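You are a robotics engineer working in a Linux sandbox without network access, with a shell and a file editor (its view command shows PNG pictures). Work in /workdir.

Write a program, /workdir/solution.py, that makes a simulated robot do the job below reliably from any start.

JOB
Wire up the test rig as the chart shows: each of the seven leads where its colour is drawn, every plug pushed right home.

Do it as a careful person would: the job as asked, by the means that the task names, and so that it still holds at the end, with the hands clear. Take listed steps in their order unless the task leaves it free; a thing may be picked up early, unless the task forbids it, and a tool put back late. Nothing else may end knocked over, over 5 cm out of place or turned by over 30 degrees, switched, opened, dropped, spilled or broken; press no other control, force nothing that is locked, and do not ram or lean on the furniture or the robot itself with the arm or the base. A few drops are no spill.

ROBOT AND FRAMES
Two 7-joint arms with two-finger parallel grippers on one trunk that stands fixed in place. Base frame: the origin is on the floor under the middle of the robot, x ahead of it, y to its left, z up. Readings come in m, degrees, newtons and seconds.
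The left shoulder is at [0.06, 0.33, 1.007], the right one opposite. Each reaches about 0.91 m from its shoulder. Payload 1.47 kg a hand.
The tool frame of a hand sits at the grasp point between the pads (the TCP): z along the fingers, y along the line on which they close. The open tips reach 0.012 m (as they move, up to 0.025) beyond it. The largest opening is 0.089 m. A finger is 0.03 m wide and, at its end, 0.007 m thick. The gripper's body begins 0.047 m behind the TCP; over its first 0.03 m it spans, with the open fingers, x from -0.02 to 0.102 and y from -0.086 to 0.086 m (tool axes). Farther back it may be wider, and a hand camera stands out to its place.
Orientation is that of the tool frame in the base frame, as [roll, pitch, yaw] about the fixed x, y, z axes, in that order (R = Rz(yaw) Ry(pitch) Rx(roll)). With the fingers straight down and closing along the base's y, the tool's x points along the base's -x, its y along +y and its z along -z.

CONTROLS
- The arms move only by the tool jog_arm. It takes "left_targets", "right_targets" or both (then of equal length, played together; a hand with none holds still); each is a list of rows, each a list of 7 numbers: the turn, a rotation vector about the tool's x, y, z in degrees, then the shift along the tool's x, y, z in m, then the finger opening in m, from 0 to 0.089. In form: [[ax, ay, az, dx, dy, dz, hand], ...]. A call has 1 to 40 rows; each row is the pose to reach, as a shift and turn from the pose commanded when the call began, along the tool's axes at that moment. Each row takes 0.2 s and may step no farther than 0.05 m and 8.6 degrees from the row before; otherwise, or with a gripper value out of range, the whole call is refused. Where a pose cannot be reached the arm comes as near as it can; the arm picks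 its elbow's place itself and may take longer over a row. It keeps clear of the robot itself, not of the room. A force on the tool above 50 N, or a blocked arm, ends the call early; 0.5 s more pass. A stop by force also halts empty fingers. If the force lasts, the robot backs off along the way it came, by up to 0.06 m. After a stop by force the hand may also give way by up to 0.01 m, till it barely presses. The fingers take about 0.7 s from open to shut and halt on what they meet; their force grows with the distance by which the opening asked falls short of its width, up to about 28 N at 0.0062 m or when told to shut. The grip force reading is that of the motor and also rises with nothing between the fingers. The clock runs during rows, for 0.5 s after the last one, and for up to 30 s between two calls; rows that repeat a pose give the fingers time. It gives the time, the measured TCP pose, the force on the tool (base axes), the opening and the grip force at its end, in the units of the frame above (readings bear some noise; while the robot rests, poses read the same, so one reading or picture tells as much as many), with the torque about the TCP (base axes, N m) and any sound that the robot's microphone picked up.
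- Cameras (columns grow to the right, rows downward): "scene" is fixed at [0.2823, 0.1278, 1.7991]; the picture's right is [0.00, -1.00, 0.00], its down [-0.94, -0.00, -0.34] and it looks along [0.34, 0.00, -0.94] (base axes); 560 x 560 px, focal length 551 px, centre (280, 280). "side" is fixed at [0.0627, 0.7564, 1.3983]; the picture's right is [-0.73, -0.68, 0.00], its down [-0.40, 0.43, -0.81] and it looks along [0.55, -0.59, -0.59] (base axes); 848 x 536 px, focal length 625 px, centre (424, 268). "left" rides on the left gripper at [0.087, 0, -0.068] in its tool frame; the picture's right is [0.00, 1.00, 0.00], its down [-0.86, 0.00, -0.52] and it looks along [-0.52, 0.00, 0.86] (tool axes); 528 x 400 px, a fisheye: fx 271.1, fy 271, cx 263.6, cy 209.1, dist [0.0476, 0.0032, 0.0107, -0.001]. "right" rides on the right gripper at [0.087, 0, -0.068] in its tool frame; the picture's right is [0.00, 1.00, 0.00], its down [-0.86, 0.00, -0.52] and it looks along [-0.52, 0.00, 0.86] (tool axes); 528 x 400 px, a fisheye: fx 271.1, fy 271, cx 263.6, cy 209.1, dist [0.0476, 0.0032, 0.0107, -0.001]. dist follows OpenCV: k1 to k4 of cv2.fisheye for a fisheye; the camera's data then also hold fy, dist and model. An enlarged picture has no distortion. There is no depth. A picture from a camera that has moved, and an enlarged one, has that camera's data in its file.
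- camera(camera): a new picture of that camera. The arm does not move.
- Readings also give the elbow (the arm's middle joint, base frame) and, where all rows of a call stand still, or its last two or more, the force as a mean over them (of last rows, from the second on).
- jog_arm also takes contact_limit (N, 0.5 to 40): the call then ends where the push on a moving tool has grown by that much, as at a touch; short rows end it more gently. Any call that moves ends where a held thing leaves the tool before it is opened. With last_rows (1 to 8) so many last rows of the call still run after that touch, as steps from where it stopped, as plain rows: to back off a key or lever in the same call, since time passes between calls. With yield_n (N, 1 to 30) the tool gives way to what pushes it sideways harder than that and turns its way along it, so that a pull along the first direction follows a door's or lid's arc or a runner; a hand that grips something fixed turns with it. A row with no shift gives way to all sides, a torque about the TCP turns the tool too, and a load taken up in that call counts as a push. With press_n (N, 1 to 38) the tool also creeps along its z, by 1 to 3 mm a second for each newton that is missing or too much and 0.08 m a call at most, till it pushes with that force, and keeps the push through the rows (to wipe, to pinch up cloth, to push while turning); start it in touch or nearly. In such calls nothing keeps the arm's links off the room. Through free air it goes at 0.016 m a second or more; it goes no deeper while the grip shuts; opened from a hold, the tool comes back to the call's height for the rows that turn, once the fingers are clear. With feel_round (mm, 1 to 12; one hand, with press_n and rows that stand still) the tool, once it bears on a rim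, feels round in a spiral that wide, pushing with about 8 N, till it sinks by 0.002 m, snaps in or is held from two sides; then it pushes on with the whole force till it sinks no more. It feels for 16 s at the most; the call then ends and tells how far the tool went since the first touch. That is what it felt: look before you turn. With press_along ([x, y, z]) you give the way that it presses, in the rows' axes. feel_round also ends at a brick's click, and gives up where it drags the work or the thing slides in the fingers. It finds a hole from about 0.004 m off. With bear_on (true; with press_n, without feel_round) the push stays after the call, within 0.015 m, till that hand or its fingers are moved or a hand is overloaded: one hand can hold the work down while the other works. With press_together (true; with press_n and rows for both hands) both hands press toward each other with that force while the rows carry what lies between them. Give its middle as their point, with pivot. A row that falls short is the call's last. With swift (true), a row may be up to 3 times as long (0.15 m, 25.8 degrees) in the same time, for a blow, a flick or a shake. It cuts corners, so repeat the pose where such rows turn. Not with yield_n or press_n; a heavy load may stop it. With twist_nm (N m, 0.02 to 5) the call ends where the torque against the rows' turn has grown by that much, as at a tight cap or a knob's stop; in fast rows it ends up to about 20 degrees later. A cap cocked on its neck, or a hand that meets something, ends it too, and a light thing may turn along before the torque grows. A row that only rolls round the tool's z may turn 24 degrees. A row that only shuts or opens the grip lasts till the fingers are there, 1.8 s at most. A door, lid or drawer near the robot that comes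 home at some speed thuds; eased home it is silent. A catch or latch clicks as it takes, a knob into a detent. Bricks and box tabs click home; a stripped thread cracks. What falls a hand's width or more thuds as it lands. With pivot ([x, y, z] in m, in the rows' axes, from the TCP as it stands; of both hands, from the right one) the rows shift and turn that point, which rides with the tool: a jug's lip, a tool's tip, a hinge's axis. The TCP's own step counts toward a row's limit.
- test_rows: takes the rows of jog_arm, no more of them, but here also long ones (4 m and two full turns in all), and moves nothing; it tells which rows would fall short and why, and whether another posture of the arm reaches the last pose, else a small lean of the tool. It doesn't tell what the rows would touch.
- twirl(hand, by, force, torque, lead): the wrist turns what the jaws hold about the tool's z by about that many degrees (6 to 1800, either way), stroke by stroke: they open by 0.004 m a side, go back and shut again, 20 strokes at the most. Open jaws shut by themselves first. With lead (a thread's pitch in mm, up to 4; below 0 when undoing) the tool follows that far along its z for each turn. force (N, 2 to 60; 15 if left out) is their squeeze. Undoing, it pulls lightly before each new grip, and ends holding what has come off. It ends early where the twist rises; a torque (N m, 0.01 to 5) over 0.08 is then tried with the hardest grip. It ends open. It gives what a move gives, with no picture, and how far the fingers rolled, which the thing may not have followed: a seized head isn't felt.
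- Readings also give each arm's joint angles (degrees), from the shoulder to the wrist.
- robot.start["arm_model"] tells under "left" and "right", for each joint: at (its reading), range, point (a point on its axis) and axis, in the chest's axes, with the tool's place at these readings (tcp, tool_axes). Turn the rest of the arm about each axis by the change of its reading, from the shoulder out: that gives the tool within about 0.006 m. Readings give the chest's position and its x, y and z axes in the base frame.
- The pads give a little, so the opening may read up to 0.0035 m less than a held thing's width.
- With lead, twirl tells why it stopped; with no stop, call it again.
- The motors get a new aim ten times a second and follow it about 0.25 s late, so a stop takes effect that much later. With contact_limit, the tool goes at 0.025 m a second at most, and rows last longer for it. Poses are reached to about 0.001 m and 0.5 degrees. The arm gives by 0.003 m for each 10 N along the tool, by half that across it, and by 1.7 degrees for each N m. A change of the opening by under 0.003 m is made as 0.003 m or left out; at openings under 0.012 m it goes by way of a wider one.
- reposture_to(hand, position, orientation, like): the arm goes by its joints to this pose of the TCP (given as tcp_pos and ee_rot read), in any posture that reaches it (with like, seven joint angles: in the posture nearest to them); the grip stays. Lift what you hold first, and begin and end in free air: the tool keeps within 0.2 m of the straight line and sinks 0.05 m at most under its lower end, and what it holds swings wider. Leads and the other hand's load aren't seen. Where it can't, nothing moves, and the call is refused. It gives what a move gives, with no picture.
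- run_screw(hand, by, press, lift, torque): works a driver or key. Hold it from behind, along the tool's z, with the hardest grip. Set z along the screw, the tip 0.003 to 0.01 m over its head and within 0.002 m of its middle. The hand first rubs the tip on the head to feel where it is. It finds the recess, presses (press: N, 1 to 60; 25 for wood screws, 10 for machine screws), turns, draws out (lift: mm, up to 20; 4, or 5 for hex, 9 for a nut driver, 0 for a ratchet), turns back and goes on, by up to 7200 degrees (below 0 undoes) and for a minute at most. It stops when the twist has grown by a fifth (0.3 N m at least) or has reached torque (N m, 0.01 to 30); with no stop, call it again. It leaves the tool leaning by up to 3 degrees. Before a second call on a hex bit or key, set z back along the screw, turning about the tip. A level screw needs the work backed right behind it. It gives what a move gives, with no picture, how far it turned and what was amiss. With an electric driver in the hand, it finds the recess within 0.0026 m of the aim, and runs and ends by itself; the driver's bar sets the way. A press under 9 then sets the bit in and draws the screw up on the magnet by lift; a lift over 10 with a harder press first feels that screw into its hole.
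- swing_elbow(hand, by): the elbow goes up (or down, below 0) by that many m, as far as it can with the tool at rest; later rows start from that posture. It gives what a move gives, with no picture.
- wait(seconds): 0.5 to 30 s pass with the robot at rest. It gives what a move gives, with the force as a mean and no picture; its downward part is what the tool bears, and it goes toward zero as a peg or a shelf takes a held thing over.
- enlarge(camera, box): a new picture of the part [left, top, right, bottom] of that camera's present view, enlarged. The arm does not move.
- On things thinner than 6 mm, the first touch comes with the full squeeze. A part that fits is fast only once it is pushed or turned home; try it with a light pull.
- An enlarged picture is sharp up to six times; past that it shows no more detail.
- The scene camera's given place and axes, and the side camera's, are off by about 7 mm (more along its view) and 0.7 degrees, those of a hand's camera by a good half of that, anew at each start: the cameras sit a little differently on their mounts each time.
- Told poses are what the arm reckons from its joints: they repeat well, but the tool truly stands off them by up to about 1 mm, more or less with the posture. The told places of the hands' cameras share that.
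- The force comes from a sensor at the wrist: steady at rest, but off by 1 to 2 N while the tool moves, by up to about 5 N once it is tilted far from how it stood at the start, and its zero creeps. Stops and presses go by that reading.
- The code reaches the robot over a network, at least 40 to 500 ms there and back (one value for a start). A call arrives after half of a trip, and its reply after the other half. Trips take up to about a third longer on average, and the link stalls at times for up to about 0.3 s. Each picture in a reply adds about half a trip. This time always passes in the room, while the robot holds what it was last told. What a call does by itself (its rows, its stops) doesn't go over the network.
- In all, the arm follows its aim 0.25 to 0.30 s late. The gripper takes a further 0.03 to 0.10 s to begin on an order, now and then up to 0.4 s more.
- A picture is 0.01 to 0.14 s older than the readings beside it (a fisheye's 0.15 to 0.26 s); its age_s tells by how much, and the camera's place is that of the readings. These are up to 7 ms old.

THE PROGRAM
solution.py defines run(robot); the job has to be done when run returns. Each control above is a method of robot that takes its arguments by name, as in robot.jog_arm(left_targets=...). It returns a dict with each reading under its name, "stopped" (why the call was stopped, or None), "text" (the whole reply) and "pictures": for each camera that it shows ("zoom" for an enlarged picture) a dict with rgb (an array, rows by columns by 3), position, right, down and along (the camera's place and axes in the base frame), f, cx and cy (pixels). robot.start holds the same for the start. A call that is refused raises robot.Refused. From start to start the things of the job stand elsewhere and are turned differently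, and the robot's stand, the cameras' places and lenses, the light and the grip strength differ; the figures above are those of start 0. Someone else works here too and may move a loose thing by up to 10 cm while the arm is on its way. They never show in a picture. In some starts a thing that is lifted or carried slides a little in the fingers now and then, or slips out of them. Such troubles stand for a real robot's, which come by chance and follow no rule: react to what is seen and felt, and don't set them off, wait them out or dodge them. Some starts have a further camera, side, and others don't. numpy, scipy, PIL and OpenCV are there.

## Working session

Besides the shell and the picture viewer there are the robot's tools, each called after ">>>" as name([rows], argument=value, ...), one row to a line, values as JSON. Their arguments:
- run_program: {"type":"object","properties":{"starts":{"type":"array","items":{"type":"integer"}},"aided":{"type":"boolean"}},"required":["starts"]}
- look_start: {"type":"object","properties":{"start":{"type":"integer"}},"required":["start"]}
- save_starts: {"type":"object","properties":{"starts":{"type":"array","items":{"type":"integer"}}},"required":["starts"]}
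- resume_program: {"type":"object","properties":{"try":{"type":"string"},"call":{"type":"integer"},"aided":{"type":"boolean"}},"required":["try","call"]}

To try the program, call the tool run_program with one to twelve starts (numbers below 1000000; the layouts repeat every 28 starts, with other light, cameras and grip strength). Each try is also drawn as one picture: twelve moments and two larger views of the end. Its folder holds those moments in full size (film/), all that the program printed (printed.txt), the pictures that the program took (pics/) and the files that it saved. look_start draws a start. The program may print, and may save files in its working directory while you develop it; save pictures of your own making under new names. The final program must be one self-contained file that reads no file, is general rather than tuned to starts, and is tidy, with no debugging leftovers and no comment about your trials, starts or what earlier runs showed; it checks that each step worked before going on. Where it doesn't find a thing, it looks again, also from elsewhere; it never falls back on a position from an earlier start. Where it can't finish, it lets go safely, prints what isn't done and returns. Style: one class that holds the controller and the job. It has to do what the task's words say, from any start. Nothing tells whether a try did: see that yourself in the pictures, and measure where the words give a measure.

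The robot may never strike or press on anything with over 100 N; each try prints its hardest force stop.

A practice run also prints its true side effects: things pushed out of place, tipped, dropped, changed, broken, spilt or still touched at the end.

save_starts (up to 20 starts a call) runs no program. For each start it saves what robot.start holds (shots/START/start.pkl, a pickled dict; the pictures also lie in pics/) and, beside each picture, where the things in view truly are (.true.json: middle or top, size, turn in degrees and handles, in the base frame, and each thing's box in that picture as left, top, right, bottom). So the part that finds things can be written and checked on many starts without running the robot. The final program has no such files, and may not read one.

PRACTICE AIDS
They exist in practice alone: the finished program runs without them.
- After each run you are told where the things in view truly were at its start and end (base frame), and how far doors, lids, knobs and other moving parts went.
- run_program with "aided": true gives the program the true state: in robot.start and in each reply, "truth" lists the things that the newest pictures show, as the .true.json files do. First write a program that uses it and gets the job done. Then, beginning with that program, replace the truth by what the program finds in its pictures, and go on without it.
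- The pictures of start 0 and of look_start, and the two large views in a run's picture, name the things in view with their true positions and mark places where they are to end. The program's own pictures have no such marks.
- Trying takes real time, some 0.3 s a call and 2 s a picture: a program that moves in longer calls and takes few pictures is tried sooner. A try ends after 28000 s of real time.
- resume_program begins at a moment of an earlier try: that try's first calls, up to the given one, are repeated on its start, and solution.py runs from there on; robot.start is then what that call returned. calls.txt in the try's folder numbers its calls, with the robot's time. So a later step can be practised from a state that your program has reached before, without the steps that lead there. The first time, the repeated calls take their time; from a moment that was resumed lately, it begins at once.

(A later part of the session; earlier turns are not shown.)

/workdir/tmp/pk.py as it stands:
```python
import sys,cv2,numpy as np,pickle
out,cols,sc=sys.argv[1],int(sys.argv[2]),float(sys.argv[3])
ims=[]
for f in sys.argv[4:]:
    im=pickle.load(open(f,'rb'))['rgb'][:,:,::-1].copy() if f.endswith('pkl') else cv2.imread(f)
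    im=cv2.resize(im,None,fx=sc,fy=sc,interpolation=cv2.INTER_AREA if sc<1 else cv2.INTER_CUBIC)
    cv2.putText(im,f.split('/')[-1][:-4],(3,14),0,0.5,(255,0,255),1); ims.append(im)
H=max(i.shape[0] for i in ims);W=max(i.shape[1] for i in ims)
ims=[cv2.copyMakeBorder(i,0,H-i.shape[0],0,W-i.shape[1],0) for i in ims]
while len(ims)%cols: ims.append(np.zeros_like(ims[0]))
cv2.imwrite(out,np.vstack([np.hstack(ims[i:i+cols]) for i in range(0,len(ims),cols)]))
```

>>> run_program(starts=[1,2,3,4])

```text
start 1: the program ran to its end; ended at 40 s after 28 calls; force stops 0; side effects: none; picture: runs/010_start1/film.png
truly, at the start (base frame, m): black lead middle [0.607, 0.377, 0.753]; black plug middle [0.479, 0.355, 0.756], turned -73.0 degrees; black plug middle [0.489, 0.323, 0.756], turned -73.0 degrees; red lead middle [0.678, 0.469, 0.754]; red plug middle [0.549, 0.458, 0.756], turned -79.0 degrees; red plug middle [0.556, 0.425, 0.756], turned -78.0 degrees; yellow lead middle [0.572, 0.465, 0.753]; yellow plug middle [0.443, 0.46, 0.756], turned -80.0 degrees; yellow plug middle [0.448, 0.427, 0.756], turned -80.0 degrees; grey lead middle [0.695, 0.613, 0.753]; grey plug middle [0.57, 0.6, 0.756], turned -76.0 degrees; grey plug middle [0.578, 0.567, 0.756], turned -76.0 degrees; white lead middle [0.594, -0.075, 0.752]; white plug middle [0.47, -0.055, 0.754], turned -91.0 degrees; white plug middle [0.469, -0.089, 0.754], turned -91.0 degrees; blue lead middle [0.616, -0.158, 0.752]
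truly, at the end (base frame, m): black lead middle [0.607, 0.377, 0.753]; black plug middle [0.479, 0.355, 0.756], turned -73.0 degrees; black plug middle [0.489, 0.323, 0.756], turned -73.0 degrees; red lead middle [0.678, 0.469, 0.754]; red plug middle [0.549, 0.458, 0.756], turned -79.0 degrees; red plug middle [0.556, 0.425, 0.756], turned -78.0 degrees; yellow lead middle [0.572, 0.465, 0.753]; yellow plug middle [0.443, 0.46, 0.756], turned -80.0 degrees; yellow plug middle [0.448, 0.427, 0.756], turned -80.0 degrees; grey lead middle [0.695, 0.613, 0.753]; grey plug middle [0.57, 0.6, 0.756], turned -76.0 degrees; grey plug middle [0.578, 0.567, 0.756], turned -76.0 degrees; white lead middle [0.594, -0.075, 0.752]; white plug middle [0.47, -0.055, 0.754], turned -91.0 degrees; white plug middle [0.469, -0.089, 0.754], turned -91.0 degrees; blue lead middle [0.616, -0.158, 0.752]
t=6.8 l p=[0.3602 0.3997 1.0794] err [ 0.2 -0.3 -0.6] 0.2 F=[0.1, -0.1, 0.2] T=[0.01, 0.01, 0.0] gap=0.0888 q=[64, -59, -43, 125, -37, 103, -151] real=4.4
t=8.5 r p=[ 0.3596 -0.3999  1.0794] err [-0.4  0.1 -0.6] 0.2 F=[0.4, -0.1, 0.0] T=[0.01, 0.06, 0.0] gap=0.0888 q=[64, -59, -43, 125, -37, 103, -150] real=2.4
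t=10.3 l p=[0.5003 0.3598 1.04  ] err [ 0.3 -0.2  0. ] 0.1 F=[-0.1, -0.4, 0.2] T=[0.06, -0.03, -0.01] gap=0.0888 q=[108, -37, -86, 94, -31, 103, -156] real=1.3
t=12.7 l p=[0.48   0.1202 1.0401] err [0.  0.2 0.1] 0.2 F=[-0.1, -0.3, 0.2] T=[0.03, -0.02, -0.01] gap=0.0888 q=[135, -31, -91, 96, -24, 92, -134] real=2.4
t=15.8 l p=[0.5501 0.0003 1.0199] err [ 0.1  0.3 -0.1] 0.2 F=[0.0, -0.1, 0.2] T=[0.02, 0.0, -0.01] gap=0.0888 q=[166, -33, -118, 82, -20, 76, -59] real=2.7
t=19.1 l p=[0.5197 0.0804 0.9802] err [-0.3  0.4  0.2] 0.1 F=[0.7, 0.3, 0.3] T=[-0.05, 0.11, -0.03] gap=0.0888 q=[113, -15, -76, 124, -42, 45, -119] real=2.5
t=21.6 l p=[0.55   0.0999 0.9997] err [ 0.  -0.1 -0.3] 0.2 F=[0.0, -0.4, 0.3] T=[0.06, -0.01, -0.02] gap=0.0888 q=[160, -44, -117, 71, -16, 98, -117] real=1.9
t=24.4 l p=[0.3594 0.3998 1.0796] err [-0.6 -0.2 -0.4] 0.1 F=[0.0, 0.0, 0.2] T=[-0.01, 0.0, 0.0] gap=0.0888 q=[59, -55, -42, 126, -34, 100, -154] real=3.0
t=26.5 r p=[ 0.4999 -0.26    1.0402] err [-0.1  0.   0.2] 0.1 F=[0.1, 0.4, -0.4] T=[-0.05, 0.04, 0.02] gap=0.0888 q=[119, -31, -92, 94, -24, 98, -150] real=2.5
t=28.8 r p=[ 0.4797 -0.0204  1.0398] err [-0.3 -0.4 -0.2] 0.2 F=[0.1, 0.4, -0.5] T=[-0.07, 0.03, 0.01] gap=0.0888 q=[162, -35, -106, 82, -25, 94, -125] real=1.9
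t=31.2 r p=[0.5336 0.0689 1.0252] err [-16.4 -31.1   5.2] 18.5 F=[-0.6, 0.3, -0.3] T=[-0.04, -0.08, -0.01] gap=0.0888 q=[176, -61, -89, 64, -54, 98, -58] real=1.9
   > right hand out of reach, approached as far as the arm can: row 8 (row 8: joint 1 at its end (1 is at the shoulder); short by 0.008 m and 3.0 degrees)
t=34.0 r p=[0.5196 0.0195 0.9797] err [-0.4 -0.5 -0.3] 0.4 F=[-0.4, -0.4, 0.2] T=[0.06, -0.05, 0.02] gap=0.0888 q=[154, -56, -83, 107, -80, 83, -95] real=3.1
t=36.7 r p=[ 0.5507 -0.0002  0.9996] err [ 0.7 -0.2 -0.4] 0.3 F=[-0.2, 0.8, -0.5] T=[-0.1, 0.02, 0.04] gap=0.0888 q=[174, -67, -89, 53, -46, 109, -98] real=1.7
t=39.6 r p=[ 0.3591 -0.4     1.0783] err [-0.9  0.  -1.7] 0.4 F=[0.1, 0.2, -0.1] T=[-0.02, 0.02, -0.02] gap=0.0888 q=[94, -84, -39, 121, -52, 127, -128] real=2.1
total 54.72771167755127

start 2: the program ran to its end; ended at 47 s after 28 calls; force stops 0; side effects: none; picture: runs/010_start2/film.png
truly, at the start (base frame, m): black lead middle [0.762, 0.334, 0.754]; black plug middle [0.634, 0.315, 0.756], turned -74.0 degrees; black plug middle [0.644, 0.282, 0.756], turned -74.0 degrees; red lead middle [0.664, 0.348, 0.757]; red plug middle [0.538, 0.371, 0.756], turned -95.0 degrees; red plug middle [0.535, 0.337, 0.756], turned -95.0 degrees; yellow lead middle [0.741, 0.401, 0.753]; yellow plug middle [0.621, 0.45, 0.756], turned -104.0 degrees; yellow plug middle [0.613, 0.417, 0.756], turned -104.0 degrees; grey lead middle [0.745, 0.547, 0.753]; grey plug middle [0.62, 0.531, 0.756], turned -75.0 degrees; grey plug middle [0.629, 0.498, 0.756], turned -75.0 degrees; white lead middle [0.731, -0.154, 0.752]; white plug middle [0.622, -0.091, 0.754], turned -112.0 degrees; white plug middle [0.609, -0.123, 0.754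], turned -112.0 degrees; blue lead middle [0.641, -0.09, 0.759]
truly, at the end (base frame, m): black lead middle [0.762, 0.334, 0.754]; black plug middle [0.634, 0.315, 0.756], turned -74.0 degrees; black plug middle [0.644, 0.282, 0.756], turned -74.0 degrees; red lead middle [0.664, 0.348, 0.757]; red plug middle [0.538, 0.371, 0.756], turned -95.0 degrees; red plug middle [0.535, 0.337, 0.756], turned -95.0 degrees; yellow lead middle [0.741, 0.401, 0.753]; yellow plug middle [0.621, 0.45, 0.756], turned -104.0 degrees; yellow plug middle [0.613, 0.417, 0.756], turned -104.0 degrees; grey lead middle [0.745, 0.547, 0.753]; grey plug middle [0.62, 0.531, 0.756], turned -75.0 degrees; grey plug middle [0.629, 0.498, 0.756], turned -75.0 degrees; white lead middle [0.731, -0.154, 0.752]; white plug middle [0.622, -0.091, 0.754], turned -112.0 degrees; white plug middle [0.609, -0.123, 0.754], turned -112.0 degrees; blue lead middle [0.641, -0.09, 0.759]
t=1.5 l p=[0.3598 0.4002 1.08  ] err [-0.2  0.2  0. ] 0.2 F=[-0.1, -0.1, 0.0] T=[0.02, -0.02, 0.0] gap=0.0888 q=[64, -59, -43, 125, -37, 103, -150] real=1.7
t=3.6 r p=[ 0.36   -0.4001  1.0798] err [ 0.  -0.1 -0.2] 0.3 F=[0.2, -0.2, 0.1] T=[0.02, 0.03, 0.0] gap=0.0888 q=[64, -59, -43, 125, -37, 103, -150] real=1.5
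t=5.8 l p=[0.4999 0.3594 1.0401] err [-0.1 -0.6  0.1] 0.2 F=[0.4, 0.2, 0.2] T=[-0.03, 0.02, 0.01] gap=0.0888 q=[107, -37, -86, 94, -31, 102, -157] real=1.4
t=9.4 l p=[0.4801 0.1199 1.0398] err [ 0.1 -0.1 -0.2] 0.2 F=[0.2, 0.3, 0.1] T=[-0.05, 0.02, 0.02] gap=0.0888 q=[135, -32, -91, 96, -24, 92, -133] real=2.0
t=14.0 l p=[ 0.5504 -0.0001  1.0201] err [ 0.4 -0.1  0.1] 0.1 F=[0.2, -0.4, 0.1] T=[0.06, 0.02, 0.0] gap=0.0888 q=[166, -33, -119, 82, -20, 76, -59] real=2.7
t=18.2 l p=[0.5198 0.0798 0.9801] err [-0.2 -0.2  0.1] 0.1 F=[-0.6, -0.3, -0.3] T=[0.05, -0.06, -0.01] gap=0.0888 q=[112, -15, -76, 124, -42, 45, -119] real=3.2
t=21.6 l p=[0.5499 0.0999 1.0004] err [-0.1 -0.1  0.4] 0.1 F=[0.7, -0.2, 0.1] T=[0.03, 0.07, -0.01] gap=0.0888 q=[159, -45, -116, 71, -17, 98, -117] real=2.7
t=25.3 l p=[0.3594 0.4    1.0801] err [-0.6  0.   0.1] 0.3 F=[0.0, 0.2, 0.3] T=[-0.02, 0.01, 0.0] gap=0.0888 q=[59, -55, -42, 126, -34, 100, -154] real=2.7
t=27.6 r p=[ 0.4997 -0.2595  1.0403] err [-0.3  0.5  0.3] 0.2 F=[-0.5, 0.3, -0.2] T=[-0.04, -0.06, 0.01] gap=0.0888 q=[120, -31, -92, 94, -23, 98, -150] real=1.9
t=31.3 r p=[ 0.4803 -0.0197  1.0397] err [ 0.3  0.3 -0.3] 0.3 F=[-0.4, 0.1, -0.1] T=[-0.01, -0.05, 0.01] gap=0.0888 q=[162, -35, -105, 82, -26, 94, -125] real=2.0
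t=35.0 r p=[0.5337 0.0686 1.0255] err [-16.3 -31.4   5.5] 18.6 F=[-0.4, -0.2, -0.1] T=[0.05, -0.06, -0.01] gap=0.0888 q=[175, -61, -89, 65, -54, 97, -58] real=2.3
   > right hand out of reach, approached as far as the arm can: row 8 (row 8: joint 1 at its end (1 is at the shoulder); short by 0.008 m and 3.0 degrees)
t=38.8 r p=[0.5196 0.0202 0.9799] err [-0.4  0.2 -0.1] 0.5 F=[0.0, -0.1, 0.0] T=[0.02, -0.01, 0.02] gap=0.0888 q=[154, -56, -83, 106, -80, 84, -96] real=2.7
t=42.2 r p=[0.5499 0.0001 1.    ] err [-0.1  0.1  0. ] 0.3 F=[-0.5, 0.1, -0.1] T=[-0.01, -0.05, -0.01] gap=0.0888 q=[174, -67, -89, 52, -47, 110, -98] real=1.8
t=46.7 r p=[ 0.3599 -0.3992  1.082 ] err [-0.1  0.8  2. ] 0.2 F=[0.1, -0.1, 0.0] T=[0.02, 0.02, 0.0] gap=0.0888 q=[95, -84, -38, 120, -52, 128, -128] real=3.7
total 59.47505831718445

start 3: the program ran to its end; ended at 41 s after 28 calls; force stops 0; side effects: none; picture: runs/010_start3/film.png
truly, at the start (base frame, m): black lead middle [0.647, 0.22, 0.753]; black plug middle [0.518, 0.205, 0.756], turned -76.0 degrees; black plug middle [0.527, 0.172, 0.756], turned -76.0 degrees; red lead middle [0.627, 0.261, 0.753]; red plug middle [0.518, 0.29, 0.756], turned -122.0 degrees; red plug middle [0.5, 0.261, 0.756], turned -122.0 degrees; yellow lead middle [0.546, 0.354, 0.753]; yellow plug middle [0.419, 0.377, 0.756], turned -93.0 degrees; yellow plug middle [0.418, 0.343, 0.756], turned -93.0 degrees; grey lead middle [0.635, 0.481, 0.753]; grey plug middle [0.51, 0.455, 0.756], turned -64.0 degrees; grey plug middle [0.525, 0.425, 0.756], turned -64.0 degrees; white lead middle [0.592, -0.204, 0.752]; white plug middle [0.466, -0.22, 0.754], turned -62.0 degrees; white plug middle [0.482, -0.25, 0.754], turned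 -62.0 degrees; blue lead middle [0.455, -0.228, 0.757]
truly, at the end (base frame, m): black lead middle [0.647, 0.22, 0.753]; black plug middle [0.518, 0.205, 0.756], turned -76.0 degrees; black plug middle [0.527, 0.172, 0.756], turned -76.0 degrees; red lead middle [0.627, 0.261, 0.753]; red plug middle [0.518, 0.29, 0.756], turned -122.0 degrees; red plug middle [0.5, 0.261, 0.756], turned -122.0 degrees; yellow lead middle [0.546, 0.354, 0.753]; yellow plug middle [0.419, 0.377, 0.756], turned -93.0 degrees; yellow plug middle [0.418, 0.343, 0.756], turned -93.0 degrees; grey lead middle [0.635, 0.481, 0.753]; grey plug middle [0.51, 0.455, 0.756], turned -64.0 degrees; grey plug middle [0.525, 0.425, 0.756], turned -64.0 degrees; white lead middle [0.592, -0.204, 0.752]; white plug middle [0.466, -0.22, 0.754], turned -62.0 degrees; white plug middle [0.482, -0.25, 0.754], turned -62.0 degrees; blue lead middle [0.455, -0.228, 0.757]
t=1.9 l p=[0.3603 0.3997 1.0799] err [ 0.3 -0.3 -0.1] 0.3 F=[0.2, 0.1, -0.1] T=[-0.02, 0.03, 0.0] gap=0.0888 q=[64, -59, -43, 125, -37, 103, -151] real=1.6
t=4.0 r p=[ 0.3598 -0.4002  1.0799] err [-0.2 -0.2 -0.1] 0.1 F=[-0.1, 0.1, 0.0] T=[-0.02, -0.02, 0.0] gap=0.0888 q=[64, -59, -43, 125, -37, 103, -150] real=1.8
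t=6.0 l p=[0.5    0.3596 1.04  ] err [ 0.  -0.4  0. ] 0.2 F=[-0.2, 0.1, 0.1] T=[-0.02, -0.03, 0.01] gap=0.0888 q=[107, -37, -86, 94, -31, 103, -157] real=2.2
t=9.0 l p=[0.48   0.1201 1.0398] err [ 0.   0.1 -0.2] 0.1 F=[0.0, 0.0, 0.1] T=[0.0, 0.01, 0.0] gap=0.0888 q=[135, -32, -91, 96, -24, 92, -133] real=2.8
t=12.9 l p=[ 0.5496 -0.0004  1.0196] err [-0.4 -0.4 -0.4] 0.1 F=[0.2, 0.1, -0.1] T=[-0.02, 0.03, 0.0] gap=0.0888 q=[166, -33, -118, 82, -20, 76, -59] real=2.9
t=16.7 l p=[0.5201 0.0799 0.9798] err [ 0.1 -0.1 -0.2] 0.2 F=[0.9, 0.3, -0.2] T=[-0.05, 0.11, -0.02] gap=0.0888 q=[113, -15, -76, 124, -41, 45, -119] real=2.6
t=19.6 l p=[0.5499 0.1003 0.9998] err [-0.1  0.3 -0.2] 0.3 F=[-0.2, -0.3, 0.0] T=[0.04, -0.03, -0.01] gap=0.0888 q=[160, -44, -117, 71, -16, 98, -117] real=2.5
t=22.9 l p=[0.3594 0.4003 1.0802] err [-0.6  0.3  0.2] 0.1 F=[0.4, 0.0, 0.1] T=[0.0, 0.06, 0.0] gap=0.0888 q=[60, -56, -42, 126, -34, 100, -154] real=2.7
t=25.1 r p=[ 0.5    -0.2604  1.04  ] err [ 0.  -0.4  0. ] 0.2 F=[0.4, 0.1, 0.1] T=[-0.03, 0.04, 0.01] gap=0.0888 q=[119, -31, -92, 95, -24, 98, -150] real=1.8
t=28.1 r p=[ 0.4802 -0.02    1.0397] err [ 0.2 -0.  -0.3] 0.2 F=[-0.5, -0.2, 0.1] T=[0.01, -0.08, -0.01] gap=0.0888 q=[162, -35, -106, 82, -25, 93, -125] real=2.2
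t=31.2 r p=[0.5333 0.0697 1.0255] err [-16.7 -30.3   5.5] 18.6 F=[-0.4, -0.1, 0.2] T=[0.01, -0.04, -0.02] gap=0.0888 q=[175, -60, -89, 65, -54, 97, -58] real=2.0
   > right hand out of reach, approached as far as the arm can: row 8 (row 8: joint 1 at its end (1 is at the shoulder); short by 0.008 m and 3.0 degrees)
t=34.6 r p=[0.5205 0.019  0.9805] err [ 0.5 -1.   0.5] 0.1 F=[-0.8, -0.9, 0.2] T=[0.12, -0.1, 0.06] gap=0.0888 q=[154, -56, -83, 107, -80, 83, -96] real=2.5
t=37.5 r p=[ 0.5506 -0.0016  0.9999] err [ 0.6 -1.6 -0.1] 0.2 F=[-0.1, 0.9, 0.1] T=[-0.13, -0.02, 0.05] gap=0.0888 q=[174, -67, -89, 53, -46, 110, -98] real=2.5
t=40.8 r p=[ 0.3589 -0.4005  1.0813] err [-1.1 -0.5  1.3] 0.6 F=[0.0, 0.3, 0.3] T=[-0.04, -0.01, -0.01] gap=0.0888 q=[95, -84, -38, 121, -52, 128, -128] real=3.0
total 58.2659478187561

start 4: the program ran to its end; ended at 46 s after 28 calls; force stops 0; side effects: none; picture: runs/010_start4/film.png
truly, at the start (base frame, m): black lead middle [0.599, 0.291, 0.753]; black plug middle [0.477, 0.327, 0.756], turned -103.0 degrees; black plug middle [0.469, 0.294, 0.756], turned -103.0 degrees; red lead middle [0.502, 0.312, 0.755]; red plug middle [0.375, 0.312, 0.756], turned -84.0 degrees; red plug middle [0.378, 0.278, 0.756], turned -84.0 degrees; yellow lead middle [0.605, 0.389, 0.753]; yellow plug middle [0.493, 0.455, 0.756], turned -113.0 degrees; yellow plug middle [0.48, 0.423, 0.756], turned -113.0 degrees; grey lead middle [0.61, 0.474, 0.753]; grey plug middle [0.502, 0.539, 0.756], turned -113.0 degrees; grey plug middle [0.488, 0.507, 0.756], turned -113.0 degrees; white lead middle [0.475, -0.077, 0.759]; white plug middle [0.343, -0.087, 0.754], turned -76.0 degrees; white plug middle [0.367, -0.104, 0.754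], turned -77.0 degrees; blue lead middle [0.558, -0.213, 0.752]
truly, at the end (base frame, m): black lead middle [0.599, 0.291, 0.753]; black plug middle [0.477, 0.327, 0.756], turned -103.0 degrees; black plug middle [0.469, 0.294, 0.756], turned -103.0 degrees; red lead middle [0.502, 0.312, 0.755]; red plug middle [0.375, 0.312, 0.756], turned -84.0 degrees; red plug middle [0.378, 0.278, 0.756], turned -84.0 degrees; yellow lead middle [0.605, 0.389, 0.753]; yellow plug middle [0.493, 0.455, 0.756], turned -113.0 degrees; yellow plug middle [0.48, 0.423, 0.756], turned -113.0 degrees; grey lead middle [0.61, 0.474, 0.753]; grey plug middle [0.502, 0.539, 0.756], turned -113.0 degrees; grey plug middle [0.488, 0.507, 0.756], turned -113.0 degrees; white lead middle [0.475, -0.077, 0.759]; white plug middle [0.343, -0.087, 0.754], turned -76.0 degrees; white plug middle [0.367, -0.104, 0.754], turned -77.0 degrees; blue lead middle [0.558, -0.213, 0.752]
t=1.6 l p=[0.3595 0.4003 1.08  ] err [-0.5  0.3  0. ] 0.0 F=[-0.5, 0.2, 0.0] T=[-0.01, -0.08, 0.0] gap=0.0888 q=[64, -59, -43, 125, -37, 103, -151] real=1.5
t=3.7 r p=[ 0.3603 -0.4004  1.0794] err [ 0.3 -0.4 -0.6] 0.2 F=[0.0, 0.2, 0.2] T=[-0.04, 0.01, -0.01] gap=0.0888 q=[64, -59, -43, 125, -37, 103, -150] real=1.7
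t=5.9 l p=[0.5001 0.3596 1.0402] err [ 0.1 -0.4  0.2] 0.2 F=[-1.0, 0.0, -0.1] T=[-0.01, -0.14, 0.01] gap=0.0888 q=[107, -37, -86, 95, -31, 102, -157] real=1.4
t=9.6 l p=[0.4797 0.1202 1.0401] err [-0.3  0.2  0.1] 0.2 F=[-0.6, -0.3, 0.3] T=[0.05, -0.1, 0.0] gap=0.0888 q=[135, -31, -91, 95, -24, 92, -133] real=2.1
t=14.1 l p=[0.5499 0.0002 1.0197] err [-0.1  0.2 -0.3] 0.3 F=[-0.4, -0.4, 0.1] T=[0.05, -0.05, 0.01] gap=0.0888 q=[166, -33, -118, 83, -20, 76, -59] real=2.6
t=18.2 l p=[0.5197 0.0801 0.9801] err [-0.3  0.1  0.1] 0.0 F=[0.1, -0.2, 0.8] T=[0.02, 0.07, 0.01] gap=0.0888 q=[112, -15, -76, 124, -42, 45, -119] real=2.6
t=21.6 l p=[0.55   0.0999 0.9994] err [ 0.  -0.1 -0.6] 0.2 F=[-0.6, -0.1, 0.1] T=[0.01, -0.07, 0.01] gap=0.0888 q=[160, -44, -117, 72, -16, 97, -117] real=2.2
t=25.2 l p=[0.3596 0.4    1.0798] err [-0.4  0.  -0.2] 0.1 F=[0.0, -0.5, 0.1] T=[0.06, 0.01, 0.0] gap=0.0888 q=[60, -56, -42, 126, -34, 100, -154] real=2.2
t=27.6 r p=[ 0.5001 -0.2603  1.0403] err [ 0.1 -0.3  0.3] 0.1 F=[-0.2, -0.2, 0.5] T=[0.02, -0.07, 0.0] gap=0.0888 q=[119, -31, -92, 94, -24, 98, -150] real=2.0
t=31.3 r p=[ 0.48   -0.0198  1.0398] err [ 0.   0.2 -0.2] 0.3 F=[0.1, 0.0, 0.0] T=[-0.01, 0.01, 0.0] gap=0.0888 q=[162, -35, -105, 82, -25, 93, -125] real=1.8
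t=35.0 r p=[0.5335 0.0685 1.0251] err [-16.5 -31.5   5.1] 18.5 F=[0.1, 0.5, -0.1] T=[-0.07, 0.01, 0.02] gap=0.0888 q=[175, -61, -89, 65, -54, 97, -58] real=3.2
   > right hand out of reach, approached as far as the arm can: row 8 (row 8: joint 1 at its end (1 is at the shoulder); short by 0.008 m and 3.0 degrees)
t=38.7 r p=[0.5196 0.0196 0.9809] err [-0.4 -0.4  0.9] 0.2 F=[0.2, 0.1, -1.2] T=[0.02, -0.02, -0.02] gap=0.0888 q=[154, -56, -82, 107, -80, 83, -96] real=2.5
t=42.0 r p=[ 0.5498 -0.0003  1.0002] err [-0.2 -0.3  0.2] 0.2 F=[0.2, 0.2, 0.3] T=[-0.04, -0.01, 0.04] gap=0.0888 q=[174, -67, -89, 53, -46, 109, -98] real=2.0
t=46.0 r p=[ 0.3598 -0.4003  1.0815] err [-0.2 -0.3  1.5] 0.2 F=[0.2, 0.0, -0.2] T=[0.0, 0.02, -0.01] gap=0.0888 q=[95, -84, -38, 121, -52, 128, -128] real=2.4
total 57.973536014556885
```

```bash
cd /workdir; ls -d runs/*; ls -l --time-style=full-iso runs/01[0-3]*/printed.txt; R=runs/010_start1; cut -c1-200 $R/printed.txt; python3 tmp/pk.py tmp/a.png 4 0.75 $R/*.pkl
```

```text
runs/003_start0
runs/004_start0
runs/005_start0
runs/006_start0
runs/007_start0
runs/008_start0
runs/009_start0
runs/010_start1
runs/010_start2
runs/010_start3
runs/010_start4
-rw-r--r-- 1 agent agent 2400 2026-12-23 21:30:58.937647894 +0000 runs/010_start1/printed.txt
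-rw-r--r-- 1 agent agent 2402 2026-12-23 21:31:02.365647740 +0000 runs/010_start2/printed.txt
-rw-r--r-- 1 agent agent 2400 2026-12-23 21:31:04.893647626 +0000 runs/010_start3/printed.txt
-rw-r--r-- 1 agent agent 2398 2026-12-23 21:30:58.969647892 +0000 runs/010_start4/printed.txt
t=6.8 l p=[0.3602 0.3997 1.0794] err [ 0.2 -0.3 -0.6] 0.2 F=[0.1, -0.1, 0.2] T=[0.01, 0.01, 0.0] gap=0.0888 q=[64, -59, -43, 125, -37, 103, -151] real=4.4
t=8.5 r p=[ 0.3596 -0.3999  1.0794] err [-0.4  0.1 -0.6] 0.2 F=[0.4, -0.1, 0.0] T=[0.01, 0.06, 0.0] gap=0.0888 q=[64, -59, -43, 125, -37, 103, -150] real=2.4
t=10.3 l p=[0.5003 0.3598 1.04  ] err [ 0.3 -0.2  0. ] 0.1 F=[-0.1, -0.4, 0.2] T=[0.06, -0.03, -0.01] gap=0.0888 q=[108, -37, -86, 94, -31, 103, -156] real=1.3
t=12.7 l p=[0.48   0.1202 1.0401] err [0.  0.2 0.1] 0.2 F=[-0.1, -0.3, 0.2] T=[0.03, -0.02, -0.01] gap=0.0888 q=[135, -31, -91, 96, -24, 92, -134] real=2.4
t=15.8 l p=[0.5501 0.0003 1.0199] err [ 0.1  0.3 -0.1] 0.2 F=[0.0, -0.1, 0.2] T=[0.02, 0.0, -0.01] gap=0.0888 q=[166, -33, -118, 82, -20, 76, -59] real=2.7
t=19.1 l p=[0.5197 0.0804 0.9802] err [-0.3  0.4  0.2] 0.1 F=[0.7, 0.3, 0.3] T=[-0.05, 0.11, -0.03] gap=0.0888 q=[113, -15, -76, 124, -42, 45, -119] real=2.5
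t=21.6 l p=[0.55   0.0999 0.9997] err [ 0.  -0.1 -0.3] 0.2 F=[0.0, -0.4, 0.3] T=[0.06, -0.01, -0.02] gap=0.0888 q=[160, -44, -117, 71, -16, 98, -117] real=1.9
t=24.4 l p=[0.3594 0.3998 1.0796] err [-0.6 -0.2 -0.4] 0.1 F=[0.0, 0.0, 0.2] T=[-0.01, 0.0, 0.0] gap=0.0888 q=[59, -55, -42, 126, -34, 100, -154] real=3.0
t=26.5 r p=[ 0.4999 -0.26    1.0402] err [-0.1  0.   0.2] 0.1 F=[0.1, 0.4, -0.4] T=[-0.05, 0.04, 0.02] gap=0.0888 q=[119, -31, -92, 94, -24, 98, -150] real=2.5
t=28.8 r p=[ 0.4797 -0.0204  1.0398] err [-0.3 -0.4 -0.2] 0.2 F=[0.1, 0.4, -0.5] T=[-0.07, 0.03, 0.01] gap=0.0888 q=[162, -35, -106, 82, -25, 94, -125] real=1.9
t=31.2 r p=[0.5336 0.0689 1.0252] err [-16.4 -31.1   5.2] 18.5 F=[-0.6, 0.3, -0.3] T=[-0.04, -0.08, -0.01] gap=0.0888 q=[176, -61, -89, 64, -54, 98, -58] real=1.9
   > right hand out of reach, approached as far as the arm can: row 8 (row 8: joint 1 at its end (1 is at the shoulder); short by 0.008 m and 3.0 degrees)
t=34.0 r p=[0.5196 0.0195 0.9797] err [-0.4 -0.5 -0.3] 0.4 F=[-0.4, -0.4, 0.2] T=[0.06, -0.05, 0.02] gap=0.0888 q=[154, -56, -83, 107, -80, 83, -95] real=3.1
t=36.7 r p=[ 0.5507 -0.0002  0.9996] err [ 0.7 -0.2 -0.4] 0.3 F=[-0.2, 0.8, -0.5] T=[-0.1, 0.02, 0.04] gap=0.0888 q=[174, -67, -89, 53, -46, 109, -98] real=1.7
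t=39.6 r p=[ 0.3591 -0.4     1.0783] err [-0.9  0.  -1.7] 0.4 F=[0.1, 0.2, -0.1] T=[-0.02, 0.02, -0.02] gap=0.0888 q=[94, -84, -39, 121, -52, 127, -128] real=2.1
total 54.72771167755127
```

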